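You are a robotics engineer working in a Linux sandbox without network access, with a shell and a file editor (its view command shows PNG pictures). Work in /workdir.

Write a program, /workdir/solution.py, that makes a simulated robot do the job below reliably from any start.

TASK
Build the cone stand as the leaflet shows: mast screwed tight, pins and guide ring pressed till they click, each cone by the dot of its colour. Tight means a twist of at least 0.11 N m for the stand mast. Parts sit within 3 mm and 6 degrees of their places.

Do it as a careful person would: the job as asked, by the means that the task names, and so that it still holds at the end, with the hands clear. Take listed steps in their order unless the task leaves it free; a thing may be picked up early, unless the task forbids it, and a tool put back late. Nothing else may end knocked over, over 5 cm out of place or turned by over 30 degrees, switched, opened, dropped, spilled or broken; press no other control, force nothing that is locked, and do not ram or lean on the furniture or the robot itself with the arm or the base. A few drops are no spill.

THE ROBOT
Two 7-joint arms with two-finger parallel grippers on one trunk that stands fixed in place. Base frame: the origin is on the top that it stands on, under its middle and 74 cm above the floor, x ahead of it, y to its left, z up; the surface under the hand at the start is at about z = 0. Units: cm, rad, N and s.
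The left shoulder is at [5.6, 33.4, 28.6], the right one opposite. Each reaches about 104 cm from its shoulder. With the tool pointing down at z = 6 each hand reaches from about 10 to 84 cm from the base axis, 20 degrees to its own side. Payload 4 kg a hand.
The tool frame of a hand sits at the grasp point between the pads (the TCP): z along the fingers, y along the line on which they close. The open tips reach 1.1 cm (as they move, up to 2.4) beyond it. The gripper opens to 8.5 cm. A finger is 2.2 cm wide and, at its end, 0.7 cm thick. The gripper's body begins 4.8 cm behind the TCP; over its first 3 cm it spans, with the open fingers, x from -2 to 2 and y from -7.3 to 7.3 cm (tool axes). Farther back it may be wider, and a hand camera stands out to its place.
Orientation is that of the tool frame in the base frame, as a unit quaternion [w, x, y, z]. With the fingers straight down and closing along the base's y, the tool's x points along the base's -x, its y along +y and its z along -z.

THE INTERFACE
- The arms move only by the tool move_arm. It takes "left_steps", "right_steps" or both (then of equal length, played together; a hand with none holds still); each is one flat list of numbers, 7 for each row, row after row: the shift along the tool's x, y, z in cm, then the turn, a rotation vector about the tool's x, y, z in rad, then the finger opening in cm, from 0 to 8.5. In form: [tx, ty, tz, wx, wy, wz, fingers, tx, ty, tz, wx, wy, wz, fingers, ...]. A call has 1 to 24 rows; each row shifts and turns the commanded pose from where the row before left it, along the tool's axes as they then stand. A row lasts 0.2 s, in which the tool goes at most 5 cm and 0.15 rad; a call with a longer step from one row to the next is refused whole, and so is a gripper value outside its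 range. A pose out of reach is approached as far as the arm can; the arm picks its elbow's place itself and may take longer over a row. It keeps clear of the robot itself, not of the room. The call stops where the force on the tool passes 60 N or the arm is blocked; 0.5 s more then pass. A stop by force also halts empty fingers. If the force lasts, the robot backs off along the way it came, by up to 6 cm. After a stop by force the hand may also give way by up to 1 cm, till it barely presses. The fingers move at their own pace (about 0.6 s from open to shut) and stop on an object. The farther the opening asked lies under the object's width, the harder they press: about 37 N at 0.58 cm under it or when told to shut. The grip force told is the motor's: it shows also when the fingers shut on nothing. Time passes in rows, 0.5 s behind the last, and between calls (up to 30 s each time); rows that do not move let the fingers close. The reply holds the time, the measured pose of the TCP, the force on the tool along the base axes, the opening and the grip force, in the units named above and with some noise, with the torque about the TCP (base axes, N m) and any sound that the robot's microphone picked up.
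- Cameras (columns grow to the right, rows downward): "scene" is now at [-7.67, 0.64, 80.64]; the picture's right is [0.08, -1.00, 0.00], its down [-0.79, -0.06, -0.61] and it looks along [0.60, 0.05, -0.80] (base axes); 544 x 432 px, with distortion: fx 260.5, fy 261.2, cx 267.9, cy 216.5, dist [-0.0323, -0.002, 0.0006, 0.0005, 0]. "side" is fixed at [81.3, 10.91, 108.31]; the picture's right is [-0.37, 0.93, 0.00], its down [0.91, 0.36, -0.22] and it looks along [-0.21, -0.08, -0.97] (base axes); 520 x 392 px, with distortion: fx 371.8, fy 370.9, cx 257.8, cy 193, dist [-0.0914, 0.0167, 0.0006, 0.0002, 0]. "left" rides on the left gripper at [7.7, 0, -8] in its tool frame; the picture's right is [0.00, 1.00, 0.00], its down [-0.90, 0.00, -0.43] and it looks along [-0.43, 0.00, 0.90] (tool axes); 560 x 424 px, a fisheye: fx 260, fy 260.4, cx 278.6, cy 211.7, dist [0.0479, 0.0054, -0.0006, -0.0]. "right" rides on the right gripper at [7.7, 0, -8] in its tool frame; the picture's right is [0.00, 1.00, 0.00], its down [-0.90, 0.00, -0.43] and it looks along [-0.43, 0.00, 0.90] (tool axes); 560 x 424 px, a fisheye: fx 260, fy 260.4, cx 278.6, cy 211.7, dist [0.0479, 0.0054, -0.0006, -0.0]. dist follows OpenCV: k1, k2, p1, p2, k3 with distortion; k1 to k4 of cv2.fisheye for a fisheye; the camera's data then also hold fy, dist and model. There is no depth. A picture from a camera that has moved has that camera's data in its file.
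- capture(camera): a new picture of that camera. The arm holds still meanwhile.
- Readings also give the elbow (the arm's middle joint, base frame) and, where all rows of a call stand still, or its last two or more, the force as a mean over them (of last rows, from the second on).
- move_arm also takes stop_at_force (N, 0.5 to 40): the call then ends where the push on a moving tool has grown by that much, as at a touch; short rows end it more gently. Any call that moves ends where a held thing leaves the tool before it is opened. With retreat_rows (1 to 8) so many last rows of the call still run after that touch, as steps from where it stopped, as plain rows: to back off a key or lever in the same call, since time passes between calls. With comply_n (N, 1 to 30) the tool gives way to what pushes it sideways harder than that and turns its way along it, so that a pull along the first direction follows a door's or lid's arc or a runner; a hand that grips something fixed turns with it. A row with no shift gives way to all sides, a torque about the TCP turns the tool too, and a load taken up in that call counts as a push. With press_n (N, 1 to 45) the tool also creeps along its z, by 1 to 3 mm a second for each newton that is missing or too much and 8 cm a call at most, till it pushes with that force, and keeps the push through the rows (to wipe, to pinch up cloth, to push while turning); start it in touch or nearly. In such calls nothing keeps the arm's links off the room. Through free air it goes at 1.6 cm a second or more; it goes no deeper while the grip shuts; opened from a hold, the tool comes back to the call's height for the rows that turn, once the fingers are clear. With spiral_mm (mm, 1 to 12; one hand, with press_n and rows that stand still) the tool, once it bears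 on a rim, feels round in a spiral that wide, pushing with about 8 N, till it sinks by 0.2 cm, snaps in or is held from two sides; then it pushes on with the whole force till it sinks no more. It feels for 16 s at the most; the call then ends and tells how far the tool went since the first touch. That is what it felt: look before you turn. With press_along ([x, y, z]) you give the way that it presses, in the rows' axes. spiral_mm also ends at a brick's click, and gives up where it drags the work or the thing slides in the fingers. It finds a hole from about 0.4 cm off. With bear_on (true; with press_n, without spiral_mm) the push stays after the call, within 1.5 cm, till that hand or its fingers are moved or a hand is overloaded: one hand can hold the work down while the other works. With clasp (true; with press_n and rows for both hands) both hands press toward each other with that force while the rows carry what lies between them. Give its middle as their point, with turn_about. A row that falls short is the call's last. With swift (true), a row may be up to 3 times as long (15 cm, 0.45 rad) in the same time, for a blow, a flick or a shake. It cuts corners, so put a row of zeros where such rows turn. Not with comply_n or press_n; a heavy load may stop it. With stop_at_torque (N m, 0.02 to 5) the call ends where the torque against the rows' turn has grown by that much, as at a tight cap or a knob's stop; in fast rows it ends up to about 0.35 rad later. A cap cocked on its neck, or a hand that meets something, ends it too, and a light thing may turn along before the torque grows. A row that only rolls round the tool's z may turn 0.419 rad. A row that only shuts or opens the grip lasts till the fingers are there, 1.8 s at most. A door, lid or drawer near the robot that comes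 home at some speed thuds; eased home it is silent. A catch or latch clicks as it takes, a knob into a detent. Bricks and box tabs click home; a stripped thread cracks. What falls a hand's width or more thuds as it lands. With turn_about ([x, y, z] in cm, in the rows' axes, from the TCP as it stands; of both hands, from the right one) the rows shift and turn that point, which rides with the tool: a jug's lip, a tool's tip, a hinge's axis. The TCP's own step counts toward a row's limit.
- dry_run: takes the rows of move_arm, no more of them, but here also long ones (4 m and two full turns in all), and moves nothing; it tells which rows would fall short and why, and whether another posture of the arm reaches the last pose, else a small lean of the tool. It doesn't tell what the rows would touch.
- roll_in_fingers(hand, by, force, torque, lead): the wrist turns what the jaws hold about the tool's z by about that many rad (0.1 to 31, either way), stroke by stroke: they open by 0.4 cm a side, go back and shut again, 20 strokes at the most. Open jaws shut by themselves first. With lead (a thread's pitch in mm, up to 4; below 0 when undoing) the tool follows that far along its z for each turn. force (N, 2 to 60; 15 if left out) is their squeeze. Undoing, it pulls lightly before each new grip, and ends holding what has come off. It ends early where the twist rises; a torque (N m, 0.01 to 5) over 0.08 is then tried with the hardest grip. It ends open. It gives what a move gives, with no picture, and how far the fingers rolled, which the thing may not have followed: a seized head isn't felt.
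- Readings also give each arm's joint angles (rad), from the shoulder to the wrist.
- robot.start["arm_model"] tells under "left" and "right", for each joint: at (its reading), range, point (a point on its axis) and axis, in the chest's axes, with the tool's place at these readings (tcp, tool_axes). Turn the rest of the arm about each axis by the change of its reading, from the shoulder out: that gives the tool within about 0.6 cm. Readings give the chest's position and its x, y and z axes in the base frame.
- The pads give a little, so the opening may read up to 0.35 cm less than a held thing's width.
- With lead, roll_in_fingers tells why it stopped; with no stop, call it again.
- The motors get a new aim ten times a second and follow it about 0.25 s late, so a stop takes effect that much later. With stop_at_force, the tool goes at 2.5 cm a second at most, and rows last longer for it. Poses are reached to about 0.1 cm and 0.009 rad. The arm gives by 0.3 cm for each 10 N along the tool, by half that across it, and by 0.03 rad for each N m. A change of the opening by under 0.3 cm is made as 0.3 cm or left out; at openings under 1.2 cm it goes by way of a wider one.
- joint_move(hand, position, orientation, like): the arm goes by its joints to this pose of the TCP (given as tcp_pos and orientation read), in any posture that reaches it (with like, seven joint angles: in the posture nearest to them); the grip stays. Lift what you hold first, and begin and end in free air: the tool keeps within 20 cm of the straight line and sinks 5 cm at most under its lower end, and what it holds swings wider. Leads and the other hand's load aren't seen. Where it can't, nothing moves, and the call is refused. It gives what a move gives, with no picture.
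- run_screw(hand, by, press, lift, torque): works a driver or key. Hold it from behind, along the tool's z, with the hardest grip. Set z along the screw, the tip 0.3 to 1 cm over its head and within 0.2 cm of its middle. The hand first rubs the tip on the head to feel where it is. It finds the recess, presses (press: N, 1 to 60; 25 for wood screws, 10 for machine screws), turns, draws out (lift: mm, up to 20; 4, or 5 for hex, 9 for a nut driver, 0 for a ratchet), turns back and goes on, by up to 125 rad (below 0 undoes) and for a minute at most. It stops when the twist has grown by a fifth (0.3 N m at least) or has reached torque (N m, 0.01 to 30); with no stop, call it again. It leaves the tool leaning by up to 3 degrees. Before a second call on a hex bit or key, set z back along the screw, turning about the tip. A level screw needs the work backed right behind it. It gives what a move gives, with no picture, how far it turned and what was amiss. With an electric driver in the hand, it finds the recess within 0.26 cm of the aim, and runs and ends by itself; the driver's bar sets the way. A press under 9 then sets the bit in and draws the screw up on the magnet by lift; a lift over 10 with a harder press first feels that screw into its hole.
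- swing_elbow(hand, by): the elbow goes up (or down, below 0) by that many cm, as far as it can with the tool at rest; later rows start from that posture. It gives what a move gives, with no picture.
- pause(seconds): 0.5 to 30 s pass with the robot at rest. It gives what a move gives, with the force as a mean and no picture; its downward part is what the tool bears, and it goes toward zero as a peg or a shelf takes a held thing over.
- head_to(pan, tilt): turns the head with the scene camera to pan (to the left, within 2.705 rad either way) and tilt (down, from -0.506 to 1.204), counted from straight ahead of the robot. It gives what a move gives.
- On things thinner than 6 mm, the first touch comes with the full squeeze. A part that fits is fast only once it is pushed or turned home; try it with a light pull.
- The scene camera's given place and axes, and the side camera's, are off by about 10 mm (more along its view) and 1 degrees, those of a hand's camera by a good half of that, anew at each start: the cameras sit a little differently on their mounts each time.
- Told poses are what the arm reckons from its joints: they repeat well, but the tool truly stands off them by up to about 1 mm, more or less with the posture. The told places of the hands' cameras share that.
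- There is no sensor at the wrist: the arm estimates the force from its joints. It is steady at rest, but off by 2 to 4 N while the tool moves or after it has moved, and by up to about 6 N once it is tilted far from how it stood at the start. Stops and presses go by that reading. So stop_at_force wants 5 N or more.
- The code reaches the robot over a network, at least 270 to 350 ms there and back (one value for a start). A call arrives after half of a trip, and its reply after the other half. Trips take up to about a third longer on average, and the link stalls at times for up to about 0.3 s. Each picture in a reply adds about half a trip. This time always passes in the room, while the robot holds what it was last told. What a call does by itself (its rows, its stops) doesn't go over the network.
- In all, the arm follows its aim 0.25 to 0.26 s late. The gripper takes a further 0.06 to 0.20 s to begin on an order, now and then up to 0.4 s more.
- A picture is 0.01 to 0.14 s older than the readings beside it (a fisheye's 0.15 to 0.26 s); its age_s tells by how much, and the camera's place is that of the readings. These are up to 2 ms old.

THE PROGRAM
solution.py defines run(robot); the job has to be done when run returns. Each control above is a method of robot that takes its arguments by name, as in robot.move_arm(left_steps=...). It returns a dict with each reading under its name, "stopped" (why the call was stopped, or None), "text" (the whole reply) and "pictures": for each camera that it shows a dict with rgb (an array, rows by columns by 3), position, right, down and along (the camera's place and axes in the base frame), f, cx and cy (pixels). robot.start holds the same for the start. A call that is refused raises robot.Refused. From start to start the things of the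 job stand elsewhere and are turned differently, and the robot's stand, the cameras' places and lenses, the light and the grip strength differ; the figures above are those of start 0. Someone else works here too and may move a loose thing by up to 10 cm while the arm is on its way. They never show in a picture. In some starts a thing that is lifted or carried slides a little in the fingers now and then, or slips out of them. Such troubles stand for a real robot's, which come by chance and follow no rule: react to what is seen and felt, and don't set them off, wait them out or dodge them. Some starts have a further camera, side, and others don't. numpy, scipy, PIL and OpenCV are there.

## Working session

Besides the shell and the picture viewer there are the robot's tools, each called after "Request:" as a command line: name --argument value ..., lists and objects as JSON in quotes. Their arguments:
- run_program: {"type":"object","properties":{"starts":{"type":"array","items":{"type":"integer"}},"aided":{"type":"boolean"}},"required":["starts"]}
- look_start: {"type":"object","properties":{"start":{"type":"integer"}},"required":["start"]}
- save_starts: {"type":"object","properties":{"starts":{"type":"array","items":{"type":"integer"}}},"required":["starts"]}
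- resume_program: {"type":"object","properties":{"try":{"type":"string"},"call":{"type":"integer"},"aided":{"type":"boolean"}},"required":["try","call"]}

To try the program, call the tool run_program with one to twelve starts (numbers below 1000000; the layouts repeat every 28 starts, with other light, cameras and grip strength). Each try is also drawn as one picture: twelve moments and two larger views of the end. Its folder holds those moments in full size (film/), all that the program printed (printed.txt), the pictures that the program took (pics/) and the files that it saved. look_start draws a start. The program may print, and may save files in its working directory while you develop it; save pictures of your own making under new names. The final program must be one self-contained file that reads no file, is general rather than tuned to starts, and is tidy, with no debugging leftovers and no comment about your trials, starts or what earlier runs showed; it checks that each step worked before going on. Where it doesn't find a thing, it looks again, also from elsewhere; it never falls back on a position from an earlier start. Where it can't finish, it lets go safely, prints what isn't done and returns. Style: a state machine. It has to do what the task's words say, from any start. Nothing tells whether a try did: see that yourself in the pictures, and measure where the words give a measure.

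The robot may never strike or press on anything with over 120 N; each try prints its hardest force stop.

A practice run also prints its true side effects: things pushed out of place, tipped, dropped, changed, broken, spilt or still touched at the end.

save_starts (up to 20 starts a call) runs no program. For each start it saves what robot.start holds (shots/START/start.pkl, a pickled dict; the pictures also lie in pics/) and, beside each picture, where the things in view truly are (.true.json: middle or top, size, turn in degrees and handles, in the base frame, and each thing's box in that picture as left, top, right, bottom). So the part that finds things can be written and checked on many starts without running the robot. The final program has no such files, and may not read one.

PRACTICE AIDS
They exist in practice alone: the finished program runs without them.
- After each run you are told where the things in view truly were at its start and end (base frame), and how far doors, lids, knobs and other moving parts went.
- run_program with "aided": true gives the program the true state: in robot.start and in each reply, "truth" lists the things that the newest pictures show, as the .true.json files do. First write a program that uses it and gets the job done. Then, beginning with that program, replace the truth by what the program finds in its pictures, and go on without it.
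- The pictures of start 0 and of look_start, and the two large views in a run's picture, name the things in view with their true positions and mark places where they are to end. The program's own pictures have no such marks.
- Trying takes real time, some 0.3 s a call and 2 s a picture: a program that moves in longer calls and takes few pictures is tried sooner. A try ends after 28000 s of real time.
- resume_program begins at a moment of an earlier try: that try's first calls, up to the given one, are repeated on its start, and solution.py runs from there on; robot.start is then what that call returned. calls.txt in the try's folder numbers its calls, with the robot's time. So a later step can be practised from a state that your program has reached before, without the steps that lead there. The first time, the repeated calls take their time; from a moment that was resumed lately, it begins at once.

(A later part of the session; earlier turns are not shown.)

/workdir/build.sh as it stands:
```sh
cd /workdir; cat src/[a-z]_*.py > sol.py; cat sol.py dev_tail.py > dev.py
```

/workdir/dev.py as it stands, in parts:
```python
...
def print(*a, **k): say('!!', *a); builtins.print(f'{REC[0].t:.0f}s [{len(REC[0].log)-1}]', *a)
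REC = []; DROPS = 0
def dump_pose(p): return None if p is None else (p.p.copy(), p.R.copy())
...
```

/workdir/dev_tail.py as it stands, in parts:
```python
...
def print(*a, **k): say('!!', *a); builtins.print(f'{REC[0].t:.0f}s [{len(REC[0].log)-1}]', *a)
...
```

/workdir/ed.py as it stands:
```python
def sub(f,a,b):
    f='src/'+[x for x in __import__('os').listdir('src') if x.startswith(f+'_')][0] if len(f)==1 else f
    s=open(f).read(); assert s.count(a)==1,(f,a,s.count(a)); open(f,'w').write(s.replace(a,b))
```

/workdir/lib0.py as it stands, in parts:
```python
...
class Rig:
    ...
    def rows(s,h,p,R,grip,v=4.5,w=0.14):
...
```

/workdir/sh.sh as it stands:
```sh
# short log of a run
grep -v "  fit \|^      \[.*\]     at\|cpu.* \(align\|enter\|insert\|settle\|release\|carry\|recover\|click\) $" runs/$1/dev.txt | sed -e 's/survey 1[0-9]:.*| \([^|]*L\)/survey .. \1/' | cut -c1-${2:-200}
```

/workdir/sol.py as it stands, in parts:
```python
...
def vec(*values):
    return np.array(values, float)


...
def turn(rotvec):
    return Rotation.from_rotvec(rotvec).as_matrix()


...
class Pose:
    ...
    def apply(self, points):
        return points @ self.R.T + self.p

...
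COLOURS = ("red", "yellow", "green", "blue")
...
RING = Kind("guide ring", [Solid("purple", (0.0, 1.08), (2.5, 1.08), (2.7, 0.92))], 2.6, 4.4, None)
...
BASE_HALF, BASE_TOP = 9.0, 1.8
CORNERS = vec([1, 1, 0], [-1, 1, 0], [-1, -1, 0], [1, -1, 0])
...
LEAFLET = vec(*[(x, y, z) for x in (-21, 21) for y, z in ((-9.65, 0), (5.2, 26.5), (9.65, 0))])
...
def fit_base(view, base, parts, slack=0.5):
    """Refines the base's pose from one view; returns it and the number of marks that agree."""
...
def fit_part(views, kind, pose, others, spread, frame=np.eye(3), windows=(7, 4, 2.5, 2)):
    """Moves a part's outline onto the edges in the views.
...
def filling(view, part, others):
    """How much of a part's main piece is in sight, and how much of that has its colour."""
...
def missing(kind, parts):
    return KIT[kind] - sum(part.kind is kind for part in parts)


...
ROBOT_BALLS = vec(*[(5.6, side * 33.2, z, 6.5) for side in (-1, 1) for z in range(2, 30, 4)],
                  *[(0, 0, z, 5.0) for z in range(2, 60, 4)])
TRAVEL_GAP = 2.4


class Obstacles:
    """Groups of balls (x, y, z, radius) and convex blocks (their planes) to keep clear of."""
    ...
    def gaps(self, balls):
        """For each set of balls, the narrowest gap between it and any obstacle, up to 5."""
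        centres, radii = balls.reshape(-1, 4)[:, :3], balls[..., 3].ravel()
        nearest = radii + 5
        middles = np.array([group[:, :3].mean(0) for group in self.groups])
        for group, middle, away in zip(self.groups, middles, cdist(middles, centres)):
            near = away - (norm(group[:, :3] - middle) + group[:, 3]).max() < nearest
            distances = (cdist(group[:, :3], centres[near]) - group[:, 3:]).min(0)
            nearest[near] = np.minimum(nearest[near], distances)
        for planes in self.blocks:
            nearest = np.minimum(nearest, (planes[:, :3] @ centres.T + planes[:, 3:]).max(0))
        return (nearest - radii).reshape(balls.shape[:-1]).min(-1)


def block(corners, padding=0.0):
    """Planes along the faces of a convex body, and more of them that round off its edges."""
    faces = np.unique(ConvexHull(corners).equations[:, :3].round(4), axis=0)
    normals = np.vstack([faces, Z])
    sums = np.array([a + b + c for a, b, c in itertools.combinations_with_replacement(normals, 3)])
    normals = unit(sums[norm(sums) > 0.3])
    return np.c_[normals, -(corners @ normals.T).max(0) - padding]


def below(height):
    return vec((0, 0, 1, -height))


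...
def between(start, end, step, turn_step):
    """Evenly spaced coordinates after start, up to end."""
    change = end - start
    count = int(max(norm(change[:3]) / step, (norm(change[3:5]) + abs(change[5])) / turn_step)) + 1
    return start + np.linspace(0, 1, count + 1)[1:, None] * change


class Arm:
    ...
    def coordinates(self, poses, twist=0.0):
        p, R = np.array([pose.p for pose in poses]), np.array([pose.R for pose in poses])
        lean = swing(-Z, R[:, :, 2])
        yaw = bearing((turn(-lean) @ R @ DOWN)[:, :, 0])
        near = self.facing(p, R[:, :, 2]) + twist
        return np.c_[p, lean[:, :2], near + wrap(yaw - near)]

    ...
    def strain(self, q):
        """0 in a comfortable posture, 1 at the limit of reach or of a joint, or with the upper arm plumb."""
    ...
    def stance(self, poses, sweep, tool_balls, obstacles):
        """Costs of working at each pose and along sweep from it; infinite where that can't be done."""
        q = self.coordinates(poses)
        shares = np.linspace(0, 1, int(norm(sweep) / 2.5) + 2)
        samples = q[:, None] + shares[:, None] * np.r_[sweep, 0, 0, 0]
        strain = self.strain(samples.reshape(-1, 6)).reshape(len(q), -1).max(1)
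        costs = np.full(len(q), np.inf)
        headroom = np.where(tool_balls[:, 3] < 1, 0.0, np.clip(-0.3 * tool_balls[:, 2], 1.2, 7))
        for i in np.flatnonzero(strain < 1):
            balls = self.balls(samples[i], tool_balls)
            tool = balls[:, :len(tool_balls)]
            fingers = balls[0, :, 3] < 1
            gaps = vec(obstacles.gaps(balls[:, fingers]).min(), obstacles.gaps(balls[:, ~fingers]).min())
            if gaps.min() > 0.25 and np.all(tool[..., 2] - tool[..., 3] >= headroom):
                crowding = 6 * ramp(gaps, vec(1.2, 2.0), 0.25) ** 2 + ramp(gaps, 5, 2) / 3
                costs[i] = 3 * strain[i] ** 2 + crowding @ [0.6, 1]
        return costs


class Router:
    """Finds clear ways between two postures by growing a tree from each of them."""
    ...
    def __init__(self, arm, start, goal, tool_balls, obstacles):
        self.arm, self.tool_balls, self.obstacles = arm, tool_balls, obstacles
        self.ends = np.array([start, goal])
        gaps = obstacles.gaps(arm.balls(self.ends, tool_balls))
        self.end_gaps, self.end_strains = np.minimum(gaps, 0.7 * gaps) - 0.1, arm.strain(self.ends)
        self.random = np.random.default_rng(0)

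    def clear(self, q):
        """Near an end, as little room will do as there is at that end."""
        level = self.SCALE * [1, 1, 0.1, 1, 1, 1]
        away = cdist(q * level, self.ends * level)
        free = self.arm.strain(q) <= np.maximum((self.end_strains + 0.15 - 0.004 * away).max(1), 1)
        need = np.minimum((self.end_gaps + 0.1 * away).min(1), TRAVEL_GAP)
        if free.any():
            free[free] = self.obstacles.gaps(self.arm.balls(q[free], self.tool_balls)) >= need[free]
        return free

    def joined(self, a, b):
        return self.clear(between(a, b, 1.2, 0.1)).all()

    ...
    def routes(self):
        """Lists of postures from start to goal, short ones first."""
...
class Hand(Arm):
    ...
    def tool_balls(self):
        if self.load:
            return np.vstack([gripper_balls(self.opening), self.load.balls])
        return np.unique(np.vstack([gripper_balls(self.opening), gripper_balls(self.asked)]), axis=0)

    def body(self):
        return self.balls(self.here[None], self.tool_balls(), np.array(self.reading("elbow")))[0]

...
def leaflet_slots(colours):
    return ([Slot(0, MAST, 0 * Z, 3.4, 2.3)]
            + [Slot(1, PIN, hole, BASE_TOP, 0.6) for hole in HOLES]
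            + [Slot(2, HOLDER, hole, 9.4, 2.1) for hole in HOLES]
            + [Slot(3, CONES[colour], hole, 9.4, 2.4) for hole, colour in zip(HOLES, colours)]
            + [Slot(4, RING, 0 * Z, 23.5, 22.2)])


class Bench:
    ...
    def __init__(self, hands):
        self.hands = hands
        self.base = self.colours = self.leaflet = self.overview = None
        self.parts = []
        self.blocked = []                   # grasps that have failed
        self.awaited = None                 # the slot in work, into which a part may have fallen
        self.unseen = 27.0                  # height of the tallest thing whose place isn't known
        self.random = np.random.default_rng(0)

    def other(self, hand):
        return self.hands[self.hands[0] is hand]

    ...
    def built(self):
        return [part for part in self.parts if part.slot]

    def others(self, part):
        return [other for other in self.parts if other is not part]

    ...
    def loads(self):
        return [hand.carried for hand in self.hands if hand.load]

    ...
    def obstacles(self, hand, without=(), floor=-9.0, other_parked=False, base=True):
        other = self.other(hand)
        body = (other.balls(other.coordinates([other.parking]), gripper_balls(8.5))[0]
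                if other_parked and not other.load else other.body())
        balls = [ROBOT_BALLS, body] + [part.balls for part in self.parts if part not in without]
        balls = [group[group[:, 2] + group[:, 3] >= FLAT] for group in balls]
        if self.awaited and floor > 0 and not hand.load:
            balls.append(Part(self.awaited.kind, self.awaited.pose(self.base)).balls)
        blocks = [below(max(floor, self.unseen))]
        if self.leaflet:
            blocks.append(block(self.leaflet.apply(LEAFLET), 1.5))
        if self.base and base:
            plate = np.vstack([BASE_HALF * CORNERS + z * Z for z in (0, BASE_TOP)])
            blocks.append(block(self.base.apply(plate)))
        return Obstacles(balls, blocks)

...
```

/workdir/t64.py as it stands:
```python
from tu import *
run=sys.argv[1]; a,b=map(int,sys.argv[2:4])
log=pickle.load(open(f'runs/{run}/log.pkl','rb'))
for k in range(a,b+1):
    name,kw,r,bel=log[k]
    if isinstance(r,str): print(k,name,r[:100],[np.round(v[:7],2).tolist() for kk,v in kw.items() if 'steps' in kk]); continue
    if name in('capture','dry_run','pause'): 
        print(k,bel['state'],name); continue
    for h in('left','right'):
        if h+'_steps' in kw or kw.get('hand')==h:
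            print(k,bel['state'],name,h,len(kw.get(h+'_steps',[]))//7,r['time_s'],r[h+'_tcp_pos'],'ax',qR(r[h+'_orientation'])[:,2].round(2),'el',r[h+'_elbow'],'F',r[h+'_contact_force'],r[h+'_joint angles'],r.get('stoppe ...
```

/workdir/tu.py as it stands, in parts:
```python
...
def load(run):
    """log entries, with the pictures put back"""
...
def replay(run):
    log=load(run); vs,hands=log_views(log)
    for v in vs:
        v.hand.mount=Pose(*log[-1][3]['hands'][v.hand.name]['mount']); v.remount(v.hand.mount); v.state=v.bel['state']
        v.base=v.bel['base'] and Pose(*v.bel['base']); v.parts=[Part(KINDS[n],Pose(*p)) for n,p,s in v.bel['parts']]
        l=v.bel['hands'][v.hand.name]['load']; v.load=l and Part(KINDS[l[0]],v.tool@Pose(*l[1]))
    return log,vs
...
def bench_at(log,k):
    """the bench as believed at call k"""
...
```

```bash
cd /workdir && cat offs.py | head -30; export OMP_NUM_THREADS=1; ls runs/029_start141; python offs.py 029_start14{0..9} 2>&1 | tail -30; sh sh.sh 029_start145 170 | tail -32
```

```text
from tu import *
def things(r): t=r.get('truth'); return None if t is None else t if isinstance(t,list) else t['things']
def true_base(th):
    b=[t for t in th if 'base' in t['name']][0]; x0=np.r_[b['centre'][:2],np.radians(b['yaw'])]
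    obs=[(0*Z,vec(*b['centre']),1)]+[(0*Z,vec(*t['centre']),1) for t in th if 'mast' in t['name'] and norm((vec(*t['centre'])-b['centre'])[:2])<0.5]
    for t in th:
        if 'pin' in t['name']:
            for h in HOLES:
                if norm((level_pose(x0).apply(h)-t['centre'])[:2])<0.6: obs.append((h,vec(*t['centre']),0.6))
    return level_pose(least_squares(lambda x:np.r_[np.concatenate([w*(level_pose(x).apply(h)-c)[:2] for h,c,w in obs]),(x[2]-x0[2])*6],x0).x)
if __name__=='__main__':
  for run in sys.argv[1:]:
    log=pickle.load(open(f'runs/{run}/log.pkl','rb')); seen={}
    for name,kw,r,b in log:
        if name=='capture' and b['state']=='inspect' and things(r):
            for t in things(r): seen[t['name'],tuple(np.round(vec(*t['centre'])/2))]=t
    th=list(seen.values())
    if not th: continue
    base=true_base(th); out=[]
    for n in('holder','rayon'):
        for t in th:
            if n in t['name']:
                d=min((vec(*t['centre'])-base.apply(h) for h in HOLES),key=lambda d:norm(d[:2]))
                out.append(f"{t['name'][:1]} {d[0]:.2f},{d[1]:.2f}" + (f"|{norm(d[:2]):.2f}|" if n=='rayon' else ''))
    print(run,*out)
calls.txt
dev.txt
film
film.png
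log.pkl
pics
printed.txt
solution.py
      [496]  {'stop_at_force': 6}   at [0.06, -0.03, 2.41] ax [0.003, -0.002] F [-0.3, 1.0, 4.7] op 3.72
  1020s [505] cpu  0.2 verify base [49.68, -5.95, 0.0] -0.4
  1020s [505] cpu  0.1 choose green cone at [50.06, -22.8, 5.53] right cost 0.5 op 6.2 h 8.3 lean 0 -> [44.72, -0.91, 2.4]
      fit_resting green cone x1 share 0.78  moved [-0.04, 0.01, 0.0] [-0.0, -0.0, 0.0] was
  1026s [509] cpu  0.3 approach [50.02, -22.78, 5.54]
  1035s [514] cpu  0.0 grasp op 3.64 in hand [-0.1, -0.02, 8.78] axis [-0.001, 0.003, -1.0] base [49.68, -5.95, 0.0] -0.4
      fit_held green cone x1 share 0.73  moved [0.01, 0.0, -0.05] [0.0, 0.0, 0.0] was
  1044s [519] cpu  0.9 examine op 3.64 in hand [-0.1, -0.01, 8.83] axis [-0.001, 0.003, -1.0] base [49.67, -5.92, 0.0] -0.4
      [521]  {'stop_at_force': 6}   at [-0.01, -0.0, 8.6] ax [0.003, -0.001] F [0.8, -0.4, 1.3] op 3.64
      [522]  {'stop_at_force': 6}   at [0.06, -0.0, 2.34] ax [0.0, -0.001] F [0.4, 0.7, 4.6] op 3.64
  1064s [531] cpu  0.2 verify base [49.67, -5.93, 0.0] -0.4
  1064s [531] cpu  0.0 choose guide ring at [46.03, 20.25, 1.73] left cost 0.2 op 4.4 h 2.6 lean 0 -> [49.67, -5.93, 22.2]
      fit_resting guide ring x1 share 0.94  moved [0.02, 0.02, -0.01] [-0.0, 0.0, 0.6] was
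  1077s [537] cpu  0.3 approach [46.05, 20.26, 1.73]
  1084s [542] cpu  0.0 grasp op 2.2 in hand [-0.0, -0.02, 3.09] axis [-0.006, 0.006, -1.0] base [49.67, -5.93, 0.0] -0.4
  1091s [546] cpu  0.2 examine op 2.2 in hand [-0.0, -0.02, 3.09] axis [-0.006, 0.006, -1.0] base [49.67, -5.93, 0.0] -0.4
!! examine: the base is not where it was
  1112s [556] cpu  4.5 relocate base [48.2, -7.92, 0.0] 11.3 leaflet [22.0, -3.3, 0.0] 89
      fit_held guide ring x1 share 0.88  moved [0.0, -0.0, -0.03] [-0.0, 0.0, 0.2] was
      fit_held guide ring x2 share 0.86  moved [0.02, -0.0, -0.0] [-0.2, 0.6, 0.2] was
  1140s [568] cpu  1.9 examine op 2.2 in hand [0.01, -0.01, 3.1] axis [0.006, 0.005, -1.0] base [48.14, -8.08, 0.0] 11.2
      [570]  {'stop_at_force': 6}   at [0.0, 0.02, 22.66] ax [0.0, -0.004] F [0.2, -3.1, 0.0] op 2.2
      [571]  {'stop_at_force': 6} touch  at [0.04, -0.02, 22.3] ax [0.002, -0.002] F [-0.8, -2.6, 0.6] op 2.2
      [572]  {'press_n': 16}   at [-0.01, -0.0, 22.28] ax [-0.005, 0.004] F [0.9, -2.5, 15.7] op 2.2
      [573]  {'press_n': 24}   at [-0.01, 0.02, 22.16] ax [-0.01, 0.011] F [0.0, -2.4, 22.2] op 2.2
      [574]  {'press_n': 31}  snap at [0.02, 0.02, 22.01] ax [-0.018, 0.016] F [1.3, -3.6, 30.4] op 2.2
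      [575]  {'press_n': 16}   at [0.01, 0.02, 22.0] ax [-0.011, 0.009] F [0.0, -2.6, 16.0] op 2.2
  1162s [580] cpu  0.3 verify base [48.18, -8.05, 0.0] 11.2
  1162s [580] cpu  0.0 choose guide ring at [46.05, 20.26, 1.73] left cost 0.2 op 4.4 h 2.6 lean 0 -> [48.18, -8.05, 22.2]
  1195s [598] cpu  2.0 inspect 
!! The cone stand is built.
  1202s [600] cpu  0.0 finish 
```

```bash
cd /workdir && grep -n "snap\|click " runs/029_start141/dev.txt | cut -c1-200; grep -n "snap" runs/029_start141/calls.txt | cut -c1-200 | head
```

```text
48:      [229]  {'press_n': 16}  snap at [0.01, 0.05, 0.61] ax [0.004, 0.008] F [-0.4, 1.8, 11.8] op 0.81
50:   507s [230] cpu  0.0 click 
69:      [261]  {'press_n': 24}  snap at [0.03, 0.12, 0.61] ax [0.01, 0.014] F [-0.5, 0.9, 23.2] op 0.81
71:   575s [262] cpu  0.0 click 
90:      [291]  {'press_n': 31}  snap at [-0.01, -0.04, 0.43] ax [0.007, 0.014] F [-3.7, 3.8, 32.3] op 0.81
92:   632s [292] cpu  0.0 click 
112:      [324]  {'press_n': 31}  snap at [0.06, 0.04, 0.58] ax [0.007, 0.012] F [-0.4, 2.3, 32.3] op 0.81
114:   708s [325] cpu  0.0 click 
304:      [565]  {'press_n': 38}  snap at [0.0, -0.0, 21.93] ax [0.016, 0.027] F [2.2, 0.4, 38.8] op 2.19
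306:  1161s [566] cpu  0.0 click 
```

```bash
cd /workdir && export OMP_NUM_THREADS=1; cat tu.py | head -60; python t64.py 029_start145 529 547 | cut -c1-220
```

```text
import pickle,glob,json,sys,time
from sol import *
class H:  # stand-in for a hand
    def __init__(s): s.mount=CAMERA_MOUNT; s.casts=[]
def qR(q): return Rotation.from_quat([q[1],q[2],q[3],q[0]]).as_matrix()
OFF={'left':vec(0.019,-0.013,0.022),'right':vec(-0.074,-0.1,-0.096)}
def mk(pic,hand,opening,off):
    t=told_camera(pic).shifted(-off)@CAMERA_MOUNT.inverse()
    return View(pic,hand,t,opening)
def old(f,h,hand,op=None):
    pic,r=pickle.load(open(f,'rb')); return mk(pic,hand,r.get(h+'_opening',8.5) if op is None else op,OFF[h])
def start(s):
    d=pickle.load(open(f'shots/{s}/start.pkl','rb')); V={}
    for c,p in d['pictures'].items():
        if c in('left','right'): V[c]=View(p,H(),Pose(d[c+'_tcp_pos'],qR(d[c+'_orientation'])),8.5)
        else: V[c]=View(p)
    th={}
    for f in glob.glob(f'shots/{s}/pics/*.true.json'):
        for t in json.load(open(f))['things']: th[(t['name'],tuple(t['centre']))]=t
    return d,V,list(th.values())
def draw(v,parts,others=(),sc=2,mask=True,box=None):
    im=np.clip(v.rgb*(1 if not mask else (0.75+0.25*v.usable[...,None]))+(0 if not mask else (1-v.usable[...,None])*np.array([0,40,0])),0,255).astype(np.uint8)
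    im=cv2.resize(im,None,fx=sc,fy=sc,interpolation=cv2.INTER_CUBIC)
    allp=[]
    for p in parts:
        for pts,n,o,w,sw in part_edges(v,p,[q for q in list(parts)+list(others) if q is not p],2):
            u=v.project(pts); allp.append(u)
            for a,oo,ww in zip(u,o,w):
                cv2.circle(im,tuple(((a+0.5)*sc*8-4).astype(int)),6,(0,255,0) if ww>0.2 and abs(oo)<1.1 else (255,0,0),-1,shift=3)
    if box and allp and len(np.vstack(allp)):
        c=(np.vstack(allp).min(0)+np.vstack(allp).max(0))/2*sc
        im=cv2.getRectSubPix(im,(box,box),tuple(map(float,c)))
    return im
def save(ims,cols,f='v.png'):
    Hh=max(i.shape[0] for i in ims);W=max(i.shape[1] for i in ims)
    ims=[cv2.copyMakeBorder(i,0,Hh-i.shape[0],0,W-i.shape[1],0) for i in ims]
    while len(ims)%cols: ims.append(np.zeros_like(ims[0]))
    cv2.imwrite(f,np.vstack([np.hstack(ims[i:i+cols]) for i in range(0,len(ims),cols)])[:,:,::-1])
def hands0():
    out={}
    for h in ('left','right'):
        hd=H(); vs=[old(f'runs/004_start0/cal_{h}_{i}.pkl',h,hd) for i in range(9)]
        b,sc=find_base(vs[0]); b,n=fit_base(vs[0],b,[])
        m,b,e=fit_mount(vs,[base_marks(v,b,[],0.6) for v in vs],b); hd.mount=m; out[h]=hd
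    return out
def truth_parts(th):
    out=[]
    for t in th:
        n=t['name']; c=vec(*t['centre'])
        if 'rayon' in n: out.append(Part(CONES[n.split()[0]],Pose(c-5*Z)))
        elif 'holder' in n: out.append(Part(HOLDER,Pose(c-2.1*Z)))
        elif 'pin' in n: out.append(Part(PIN,Pose(c-4.4*Z)))
        elif 'ring' in n: out.append(Part(RING,Pose(c-1.35*Z,turn(np.radians(t['yaw'])*Z))))
        elif 'mast' in n:
            a=heading(np.radians(t['yaw'])-np.pi/2); a=a if abs(t['yaw'])>20 else -a; out.append(Part(MAST,Pose(c-10.6*a,turn(swing(Z,a)))))
    return out
def mounts0():
    out={}
    for h,m in pickle.load(open('mounts0.pkl','rb')).items():
        out[h]=H(); out[h].mount=m
529 release move_arm right 4 1062.7 [44.63, -0.93, 16.13] ax [ 0.01 -0.   -1.  ] el [28.1, -22.6, 62.81] F [0.4, 0.9, -0.5] [0.466, 0.625, -0.374, 1.524, 0.258, 1.04, 0.66]  
530 verify pause
531 verify capture
532 approach dry_run
533 approach move_arm right 21 1070.1 [35.91, -62.04, 32.9] ax [-0.  0. -1.] el [15.69, -38.71, 69.09] F [-0.2, 1.7, -0.1] [-0.478, 0.264, 0.394, 1.494, -0.099, 1.407, 0.122]  
534 approach dry_run
535 approach move_arm left 20 1075.2 [45.91, 20.17, 7.02] ax [ 0. -0. -1.] el [31.0, 33.29, 62.49] F [-0.3, -1.3, 0.8] [0.01, 0.642, -0.429, 1.918, 0.412, 0.663, 0.946]  
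536 approach pause
537 approach capture
538 grasp move_arm left 1 1078.1 [46.03, 20.27, 7.03] ax [-0.    0.01 -1.  ] el [31.08, 33.2, 62.31] F [-0.3, -0.9, -0.8] [0.016, 0.646, -0.422, 1.902, 0.407, 0.682, 0.934]  
539 grasp move_arm left 7 1080.3 [46.06, 20.24, 3.68] ax [-0.01  0.01 -1.  ] el [33.31, 32.2, 60.61] F [1.5, -0.8, 1.1] [0.049, 0.712, -0.377, 1.923, 0.449, 0.597, 0.897]  
540 grasp move_arm left 1 1081.4 [46.08, 20.24, 3.45] ax [-0.01  0.01 -1.  ] el [33.4, 32.2, 60.48] F [0.8, -1.0, 1.1] [0.051, 0.716, -0.374, 1.923, 0.452, 0.59, 0.895]  
541 grasp move_arm left 2 1083.0 [46.09, 20.24, 3.47] ax [-0.01  0.01 -1.  ] el [33.4, 32.2, 60.48] F [0.5, -0.9, 0.9] [0.051, 0.716, -0.374, 1.923, 0.452, 0.59, 0.895]  
542 grasp move_arm left 3 1084.4 [45.97, 20.29, 6.99] ax [-0.    0.01 -1.  ] el [31.1, 33.21, 62.3] F [0.6, -0.6, -4.2] [0.017, 0.646, -0.422, 1.906, 0.408, 0.681, 0.93]  
543 carry dry_run
544 carry move_arm left 17 1089.5 [49.67, -5.92, 28.82] ax [-0.   -0.01 -1.  ] el [27.59, 16.4, 60.7] F [-0.3, 0.4, -1.9] [0.675, 0.705, -0.106, 0.901, 0.061, 1.539, -0.754]  
545 examine pause
546 examine capture
547 recover move_arm left 6 1093.5 [49.69, -5.85, 31.33] ax [-0.01 -0.01 -1.  ] el [27.5, 16.4, 60.69] F [-0.1, -1.4, -2.2] [0.679, 0.703, -0.105, 0.822, 0.059, 1.62, -0.75]  
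```

View /workdir/runs/029_start145/film.png

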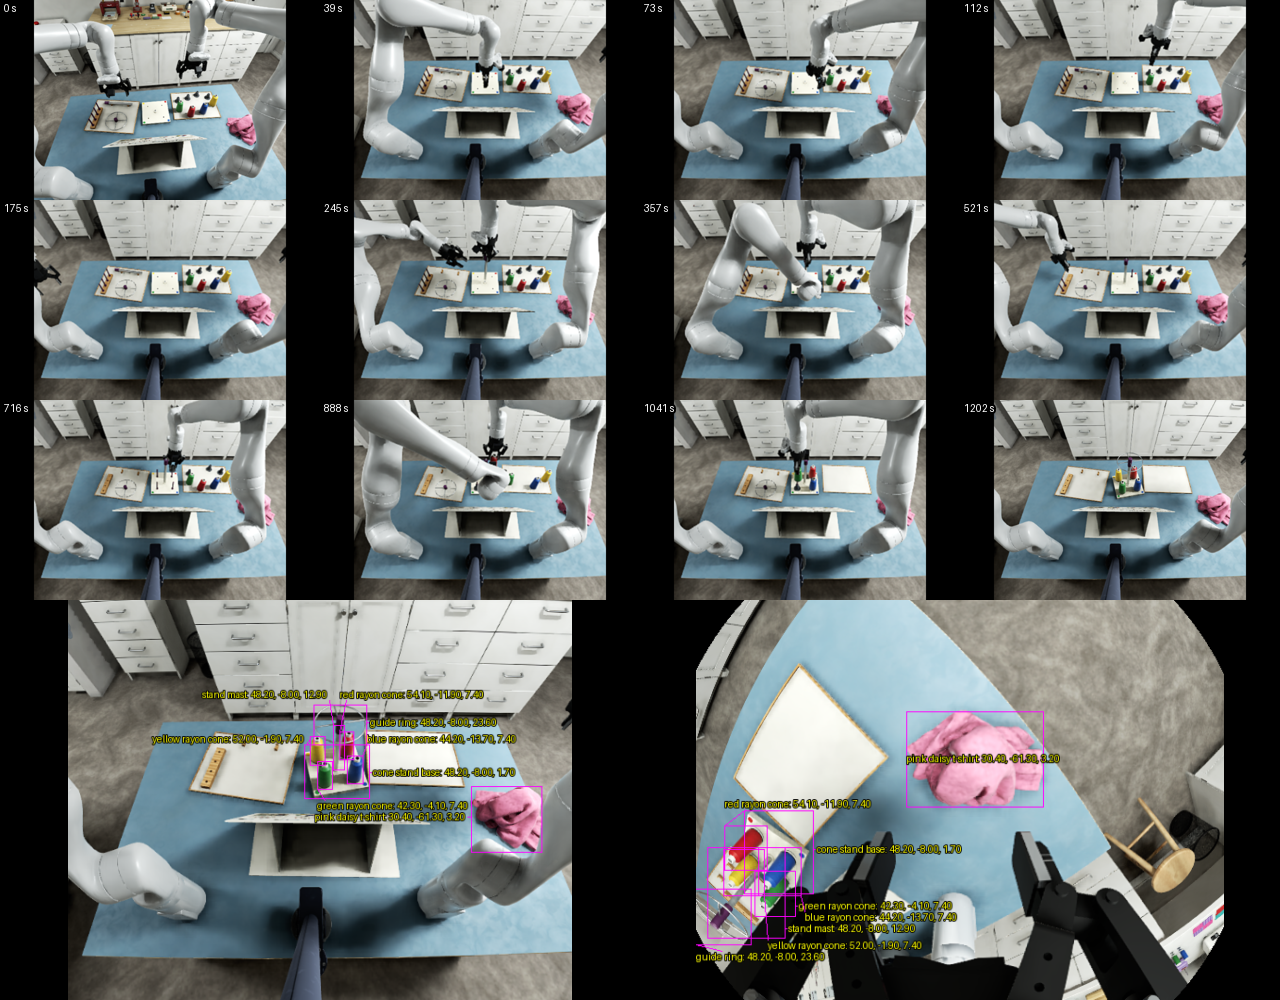

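```bash
cd /workdir && export OMP_NUM_THREADS=1; sed -n 60,120p tu.py; cat t61.py | head -30
```

```text
        out[h]=H(); out[h].mount=m
    return out
def profile_view(v,part,rmax=3.0,res=0.01,pad=0.8):
    """picture resampled on the plane through the axis that faces the camera"""
    e=part.pose.local(v.camera.p); side=heading(bearing(e)+np.pi/2)
    hs=np.arange(part.kind.length+pad,-pad,-res); rs=np.arange(-rmax,rmax,res)
    pts=hs[:,None,None]*Z+rs[None,:,None]*side
    im=np.clip(255*(v.read(v.rgb,v.project(part.pose.apply(pts)),cv2.INTER_CUBIC).clip(0,255)/255)**0.6,0,255).astype(np.uint8).copy()
    for s in part.kind.solids:
        for sg in(-1,1):
            cv2.polylines(im,[np.c_[(sg*s.r+rmax)/res,(hs[0]-s.h)/res].astype(np.int32)],False,(255,0,0),1)
    return im
import os
def pics_of(run):
    out=[]
    for f in sorted(glob.glob(f'runs/{run}/pics/*.png'),key=lambda f:int(os.path.basename(f).split('_')[0])):
        n,c=os.path.basename(f)[:-4].split('_')
        p=json.load(open(f[:-4]+'.json')); p['rgb']=cv2.imread(f)[:,:,::-1].copy(); out.append((int(n),c,p))
    return out
def raw_views(run,s,count=None):
    d,V,th=start(s); hands={}; off={}
    for h in('left','right'):
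        hands[h]=H(); hands[h].name=h
        off[h]=told_camera(d['pictures'][h]).p-(Pose(d[h+'_tcp_pos'],qR(d[h+'_orientation']))@CAMERA_MOUNT).p
    vs=[]
    for n,c,p in pics_of(run):
        if n and c in hands:
            v=mk(p,hands[c],8.5,off[c]); v.n=n; vs.append(v)
            if len(vs)==count: break
    return vs,hands,th
def load(run):
    """log entries, with the pictures put back"""
    log=pickle.load(open(f'runs/{run}/log.pkl','rb')); pics=[x for x in pics_of(run) if x[0]>0]
    i=0
    for e in log[1:]:
        if e[0]=='capture' and not isinstance(e[2],str):
            c=e[1]['camera']
            while pics[i][1]!=c: i+=1
            e[2]['pictures'][c]['rgb']=pics[i][2]['rgb']; e[2]['n']=pics[i][0]; i+=1
    return log
def log_views(log):
    hands={}
    for h in('left','right'): hands[h]=H(); hands[h].name=h
    vs=[]
    for k,(name,kw,r,b) in enumerate(log):
        if name=='capture' and kw['camera'] in hands:
            h=kw['camera']; bh=b['hands'][h]; pic=r['pictures'][h]; v=mk(pic,hands[h],bh['opening'],bh['offset']) if 'offset' in bh else View(pic,hands[h],Pose(bh['tool'][0],told_camera(pic).R@CAMERA_MOUNT.R.T),bh['opening']); v.k=k; v.n=r['n']; v.bel=b; v.reply=r; vs.append(v)
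    return vs,hands
def true_things(s): return start(s%28)[2]
def calibrated(run,s=None):
    s=int(run.split('start')[1]) if s is None else s
    log=load(run); vs,hands=log_views(log); th=true_things(s)
    T=[t for t in th if 'base' in t['name']][0]; base=level_pose([*T['centre'][:2],np.radians(T['yaw'])])
    for h,hd in hands.items():
        cv=[v for v in vs if v.hand is hd and v.bel['state']=='calibrate']; sg=[]
        for v in cv:
            b,sc=find_base(v,base.p,4); b=level_pose([*b.p[:2],base.yaw+wrap(b.yaw-base.yaw,np.pi/2)])
            sg.append(base_marks(v,fit_base(v,b,[])[0],[],0.4))
        hd.mount,b,e=fit_mount(cv,sg,base)
    for v in vs: v.remount(v.hand.mount)
    return log,vs,b,th
from tu import *
def bench_full(run,k):
    log=load(run); b=bench_at(log,k)
    e=next(e for e in log if e[0]=='capture' and e[1]['camera']=='scene'); b.overview=View(e[2]['pictures']['scene'])
    return b
if __name__=='__main__':
  for run,ks,kind,st in (('025_start114',(142,175),MAST,0),('025_start117',(486,511,700),HOLDER,2),('025_start128',(289,320,353,442),PIN,1)):
    for k in ks:
        b=bench_full(run,k); part=[p for p in b.loose() if p.kind is kind and not p.upright][0]
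        slots=[s for s in leaflet_slots(COLOURS) if s.step==st and not any(s.holds(p,b.base) for p in b.built())]
        slots.sort(key=lambda slot: -norm(slot.pose(b.base).p))
        t=time.time()
        s,p=next(((s,p) for s,p in ways_on(b,slots) if p),(None,None))
        print(run,k,part.centre.round(1),len(slots),p and (s.place,p.part.kind.name,p.part.centre.round(1),p.hand.name,round(p.cost,1),p.height,p.pick.p.round(1),p.pick.axis.round(2),p.pick.R[:,1].round(2),p.setting and p.setting.p.round()),round(time.time()-t,1))
```

```bash
cd /workdir && export OMP_NUM_THREADS=1; cat > t73.py <<'E'
"""closest planned approach of the moving hand to the stand in calls a..b, and whether the base is seen in place"""
from tu import *
run,a,c=sys.argv[1],int(sys.argv[2]),int(sys.argv[3])
log,vs=replay(run)
for k in range(a,c+1):
    name,kw,r,bel=log[k]; b=bench_at(log,k)
    if name=='move_arm':
        h=next(x for x in b.hands if x.name+'_steps' in kw); rows=np.reshape(kw[h.name+'_steps'],(-1,7)); P=Pose(*bel['hands'][h.name]['tool']); ps=[]
        for row in rows:
            for s in range(4): P=P@Pose(row[:3]/4,turn(row[3:6]/4)); ps.append(P)
        balls=h.balls(h.coordinates(ps),h.tool_balls())
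        plate=np.vstack([BASE_HALF*CORNERS+z*Z for z in (0,BASE_TOP)])
        g=Obstacles([p.balls for p in b.built()],[block(b.base.apply(plate))]).gaps(balls)
        print(k,bel['state'],h.name,'min gap %.1f'%g.min(),'at',ps[g.argmin()].p.round(1),'start %.1f'%g[0])
    if name=='capture':
        v=next(v for v in vs if v.k==k); base,n=fit_base(v,b.base,b.parts)
        print(k,bel['state'],'marks',n,[(p.kind.name,np.round(filling(v,p,b.others(p)),2).tolist(),round(fit_part([v],p.kind,p.pose,b.others(p),[.05,.05,.02,1e-3,1e-3,1e-3])[1],2)) for p in b.built() if 'cone' in p.kind.name])
E
python t73.py 029_start145 529 546
```

```text
529 release right min gap 1.2 at [44.6 -0.9 11.3] start 1.2
531 verify marks 2 [('red cone', [0.0, 0.0], 0.0), ('yellow cone', [0.89, 1.0], np.float64(0.68)), ('blue cone', [0.89, 0.98], np.float64(0.8)), ('green cone', [0.91, 1.0], np.float64(0.73))]
533 approach right min gap -0.7 at [43.2 -4.2 19.1] start 1.9
535 approach left min gap 5.0 at [36.1 61.5 32.3] start 5.0
537 approach marks 0 [('red cone', [0.0, 0.0], 0.0), ('yellow cone', [0.0, 0.0], 0.0), ('blue cone', [0.0, 0.0], 0.0), ('green cone', [0.0, 0.0], 0.0)]
538 grasp left min gap 5.0 at [46.  20.2  7. ] start 5.0
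539 grasp left min gap 5.0 at [46.  20.3  6.9] start 5.0
540 grasp left min gap 5.0 at [46.1 20.2  3.6] start 5.0
541 grasp left min gap 5.0 at [46.1 20.2  3.4] start 5.0
542 grasp left min gap 5.0 at [46.1 20.2  3.8] start 5.0
544 carry left min gap 1.8 at [50.7 -5.7 28.8] start 5.0
546 examine marks 0 [('red cone', [1.0, 0.65], np.float64(0.32)), ('yellow cone', [1.0, 0.58], np.float64(0.24)), ('blue cone', [0.91, 0.26], np.float64(0.09)), ('green cone', [0.91, 0.0], np.float64(0.06))]
```

```bash
cd /workdir && export OMP_NUM_THREADS=1; grep -n "def bench_at" -A32 tu.py; cat > t74.py <<'E'
"""audit: travel moves whose planned path comes near real things"""
from tu import *
def audit(run,limit=0.35):
    log=pickle.load(open(f'runs/{run}/log.pkl','rb')); n=0
    for k in range(2,len(log)):
        name,kw,r,bel=log[k]
        if name!='move_arm' or len(kw)>1 or not bel or bel['base'] is None: continue
        j=k-1
        if log[j][0]!='dry_run' and not (log[j][0]=='move_arm' and len(list(log[j][1].values())[0])==24*7): continue
        b=bench_at(log,k); n+=1
        h=next(x for x in b.hands if x.name+'_steps' in kw); rows=np.reshape(kw[h.name+'_steps'],(-1,7)); P=Pose(*bel['hands'][h.name]['tool']); ps=[P]
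        for row in rows:
            ps+=[P@Pose(s*row[:3],turn(s*row[3:6])) for s in (1/3,2/3,1)]; P=ps[-1]
        balls=h.balls(h.coordinates(ps),h.tool_balls())
        plate=np.vstack([BASE_HALF*CORNERS+z*Z for z in (0,BASE_TOP)])
        far=[vec((0,0,-99,1))]
        things=[(p.kind.name,Obstacles([p.balls],[])) for p in b.parts]+[('base',Obstacles(far,[block(b.base.apply(plate))])),('leaflet',Obstacles(far,[block(b.leaflet.apply(LEAFLET))])),('arm',Obstacles([b.other(h).body()],[])),('robot',Obstacles([ROBOT_BALLS],[])),('table',Obstacles(far,[below(0)]))]
        for nm,o in things:
            g=o.gaps(balls)
            if g.min()<limit: print(run,k,bel['state'],h.name,h.load and h.load.kind.name,nm,'min %.1f'%g.min(),'ends %.1f %.1f'%(g[0],g[-1]),'at',ps[g.argmin()].p.round(1))
    print(run,n,'travels')
for run in sys.argv[1:]: audit(run)
E
(python t74.py 029_start14{0..4} > o1.txt 2>&1 & python t74.py 029_start14{5..9} > o2.txt 2>&1; wait); cat o1.txt o2.txt
```

```text
144:def bench_at(log,k):
145-    """the bench as believed at call k"""
146-    r=next(e[2] for e in log[k-1::-1] if not isinstance(e[2],str) and 'left_tcp_pos' in e[2]); b=log[k][3]
147-    link=FakeLink(r); hands=[Hand(link,n) for n in('left','right')]; bench=Bench(hands)
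148-    bench.base=Pose(*b['base']); bench.leaflet=Pose(*b['leaflet']); bench.unseen=-9
149-    bench.parts=[Part(KINDS[n],Pose(*p)) for n,p,s in b['parts']]
150-    for p,(n,_,s) in zip(bench.parts,b['parts']): p.slot=s or None
151-    for h in hands:
152-        l=b['hands'][h.name]['load']; h.load=l and Part(KINDS[l[0]],Pose(*l[1])); h.mount=Pose(*b['hands'][h.name]['mount'])
153-    return bench
029_start140 173 start_thread right None mast min -0.1 ends -0.1 -0.1 at [60.   3.3 21.6]
029_start140 99 travels
029_start141 173 start_thread right None mast min -0.1 ends -0.1 -0.1 at [50.5  2.5 21.6]
029_start141 95 travels
029_start142 169 start_thread right None mast min -0.1 ends -0.1 -0.1 at [51.1 -4.5 21.6]
029_start142 86 travels
029_start143 170 start_thread right None mast min -0.1 ends -0.1 -0.1 at [59.5 -5.6 21.6]
029_start143 92 travels
029_start144 166 start_thread right None mast min -0.1 ends -0.1 -0.1 at [47.6  3.5 21.6]
029_start144 92 travels
029_start145 172 start_thread right None mast min -0.1 ends -0.1 -0.1 at [49.8 -6.1 21.6]
029_start145 533 approach right None mast min -0.8 ends 2.2 5.0 at [43.2 -5.1 19.3]
029_start145 93 travels
029_start146 166 start_thread right None mast min -0.1 ends -0.1 -0.1 at [48.9  8.1 21.7]
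029_start146 94 travels
029_start147 169 start_thread right None mast min -0.1 ends -0.1 -0.1 at [50.6  3.3 21.5]
029_start147 101 travels
029_start148 165 start_thread right None mast min -0.1 ends -0.1 -0.1 at [49.1 -1.9 21.6]
029_start148 579 approach left None mast min 0.1 ends 2.3 5.0 at [44.4  3.8 20.4]
029_start148 101 travels
029_start149 169 start_thread right None mast min -0.1 ends -0.1 -0.1 at [49.6  4.4 21.6]
029_start149 87 travels
```

```bash
cd /workdir && export OMP_NUM_THREADS=1 OPENBLAS_NUM_THREADS=1; python - <<'E'
from ed import sub
sub('d','''        middles = np.array([group[:, :3].mean(0) for group in self.groups])
''','''        middles = np.reshape([group[:, :3].mean(0) for group in self.groups], (-1, 3))
''')
sub('d','''        return (nearest - radii).reshape(balls.shape[:-1]).min(-1)
''','''        return (nearest - radii).reshape(balls.shape[:-1]).min(-1)

    def parted(self, balls):
        """The obstacles that these balls keep clear of, and those that they touch."""
        clear, touched = Obstacles([], []), Obstacles([], [])
        for one in [Obstacles([group], []) for group in self.groups] + [Obstacles([], [b]) for b in self.blocks]:
            side = touched if one.gaps(balls).min() < TOUCHING else clear
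            side.groups += one.groups
            side.blocks += one.blocks
        return clear, touched
''')
sub('d','TRAVEL_GAP = 2.4\n','TRAVEL_GAP, TOUCHING = 2.4, 0.25\n')
sub('d','if gaps.min() > 0.25 and np.all','if gaps.min() > TOUCHING and np.all')
sub('d','vec(1.2, 2.0), 0.25) ** 2','vec(1.2, 2.0), TOUCHING) ** 2')
sub('d','''        self.arm, self.tool_balls, self.obstacles = arm, tool_balls, obstacles
        self.ends = np.array([start, goal])
        gaps = obstacles.gaps(arm.balls(self.ends, tool_balls))
        self.end_gaps, self.end_strains = np.minimum(gaps, 0.7 * gaps) - 0.1, arm.strain(self.ends)
        self.random = np.random.default_rng(0)
''','''        self.arm, self.tool_balls = arm, tool_balls
        self.ends = np.array([start, goal])
        self.end_strains = arm.strain(self.ends)
        self.random = np.random.default_rng(0)
        self.limits = []                    # obstacles, each with the gaps allowed at the two ends
        balls = arm.balls(self.ends, tool_balls)
        room = np.maximum(obstacles.gaps(balls), 2 * TOUCHING)
        for some in obstacles.parted(balls):
            gaps = np.minimum(some.gaps(balls), room)
            self.limits.append((some, np.minimum(gaps, 0.7 * gaps) - 0.1))
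''')
sub('d','''        need = np.minimum((self.end_gaps + 0.1 * away).min(1), TRAVEL_GAP)
        if free.any():
            free[free] = self.obstacles.gaps(self.arm.balls(q[free], self.tool_balls)) >= need[free]
        return free
''','''        if free.any():
            balls, slack = self.arm.balls(q[free], self.tool_balls), 0.1 * away[free]
            free[free] = np.all([obstacles.gaps(balls) >= np.minimum((gaps + slack).min(1), TRAVEL_GAP)
                                 for obstacles, gaps in self.limits], 0)
        return free
''')
sub('f','''        if self.awaited and floor > 0 and not hand.load:
''','''        if self.awaited and floor > 0 and missing(self.awaited.kind, self.parts + self.loads()):
''')
sub('f','# the slot in work, into which a part may have fallen','# the slot in work, into which a missing part may have fallen')
E
sh build.sh; cat > t75.py <<'E'
"""re-plan every travel of a run offline; report failures, time and closest approach"""
from tu import *
def replan(run,only=None):
    log=pickle.load(open(f'runs/{run}/log.pkl','rb')); n=0; worst=9; T=0
    for k in range(2,len(log)-1):
        name,kw,r,bel=log[k]
        if name!='dry_run' or not bel or bel['base'] is None or log[k+1][0]!='move_arm' or (only and k not in only): continue
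        b=bench_at(log,k); h=next(x for x in b.hands if x.name+'_steps' in kw); rows=np.reshape(kw[h.name+'_steps'],(-1,7)); P=Pose(*bel['hands'][h.name]['tool'])
        for row in rows: P=P@Pose(row[:3],turn(row[3:6]))
        h.asked=rows[0,6]
        if only: b.awaited=leaflet_slots(COLOURS)[-1]; b.parts=[p for p in b.parts if p.kind is not RING]
        o=b.obstacles(h,floor=2.0); t=time.time()
        ro=Router(h,h.here,h.coordinates([P])[0],h.tool_balls(),o); route=next(ro.routes(),None); T+=time.time()-t; n+=1
        if route is None: print(run,k,bel['state'],'NO ROUTE'); continue
        b.awaited=None; q=np.vstack([between(a,c,0.5,0.03) for a,c in zip(route,route[1:])]); g=b.obstacles(h).gaps(h.balls(q,h.tool_balls())).min(); worst=min(worst,g)
        if len(ro.limits[1][0].groups+ro.limits[1][0].blocks): print(run,k,bel['state'],'touched',len(ro.limits[1][0].groups),len(ro.limits[1][0].blocks),ro.limits[1][1].round(1),'gap %.1f'%g)
    print(run,n,'travels, worst gap %.2f'%worst,'%.0fs'%T)
if sys.argv[1]=='ring': replan('029_start145',[532]); replan('029_start148',[578])
else:
    for run in sys.argv[1:]: replan(run)
E
python t75.py ring; (python t75.py 029_start140 029_start145 026_start138 026_start132 > o1.txt 2>&1 & python t75.py 029_start148 029_start147 026_start134 025_start128 > o2.txt 2>&1; wait); cat o1.txt o2.txt | cut -c1-150 | tail -50
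```

```text
029_start145 532 approach touched 1 0 [-1.8  3.4] gap 0.7
029_start145 1 travels, worst gap 0.67 0s
029_start148 578 approach touched 1 0 [-1.8  1.9] gap 1.1
029_start148 1 travels, worst gap 1.10 1s
029_start140 78 travels, worst gap 0.98 18s
029_start145 79 travels, worst gap 1.12 25s
026_start138 1091 put_down touched 1 0 [-0.1  3.4] gap 0.4
026_start138 192 travels, worst gap 0.45 44s
026_start132 164 travels, worst gap 1.06 6s
029_start148 84 travels, worst gap 1.11 26s
029_start147 86 travels, worst gap 1.12 15s
026_start134 161 travels, worst gap 1.10 4s
025_start128 164 travels, worst gap 0.89 10s
```

```bash
cd /workdir && cat runs/029_start145/printed.txt; ls runs/029_start145/film runs/029_start145/pics | head -30; ls runs | tail -3; sed 's/DROPS = 0/DROPS = 3/' dev.py > solution.py
```

```text
1091s [546] examine: the base is not where it was
1202s [600] The cone stand is built.
runs/029_start145/film:
00_0s.png
01_39s.png
02_73s.png
03_112s.png
04_175s.png
05_245s.png
06_357s.png
07_521s.png
08_716s.png
09_888s.png
10_1041s.png
11_1202s.png

runs/029_start145/pics:
000_left.json
000_left.png
000_right.json
000_right.png
000_scene.json
000_scene.png
000_side.json
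000_side.png
012_scene.json
012_scene.png
017_left.json
017_left.png
022_left.json
022_left.png
027_left.json
029_start147
029_start148
029_start149
```

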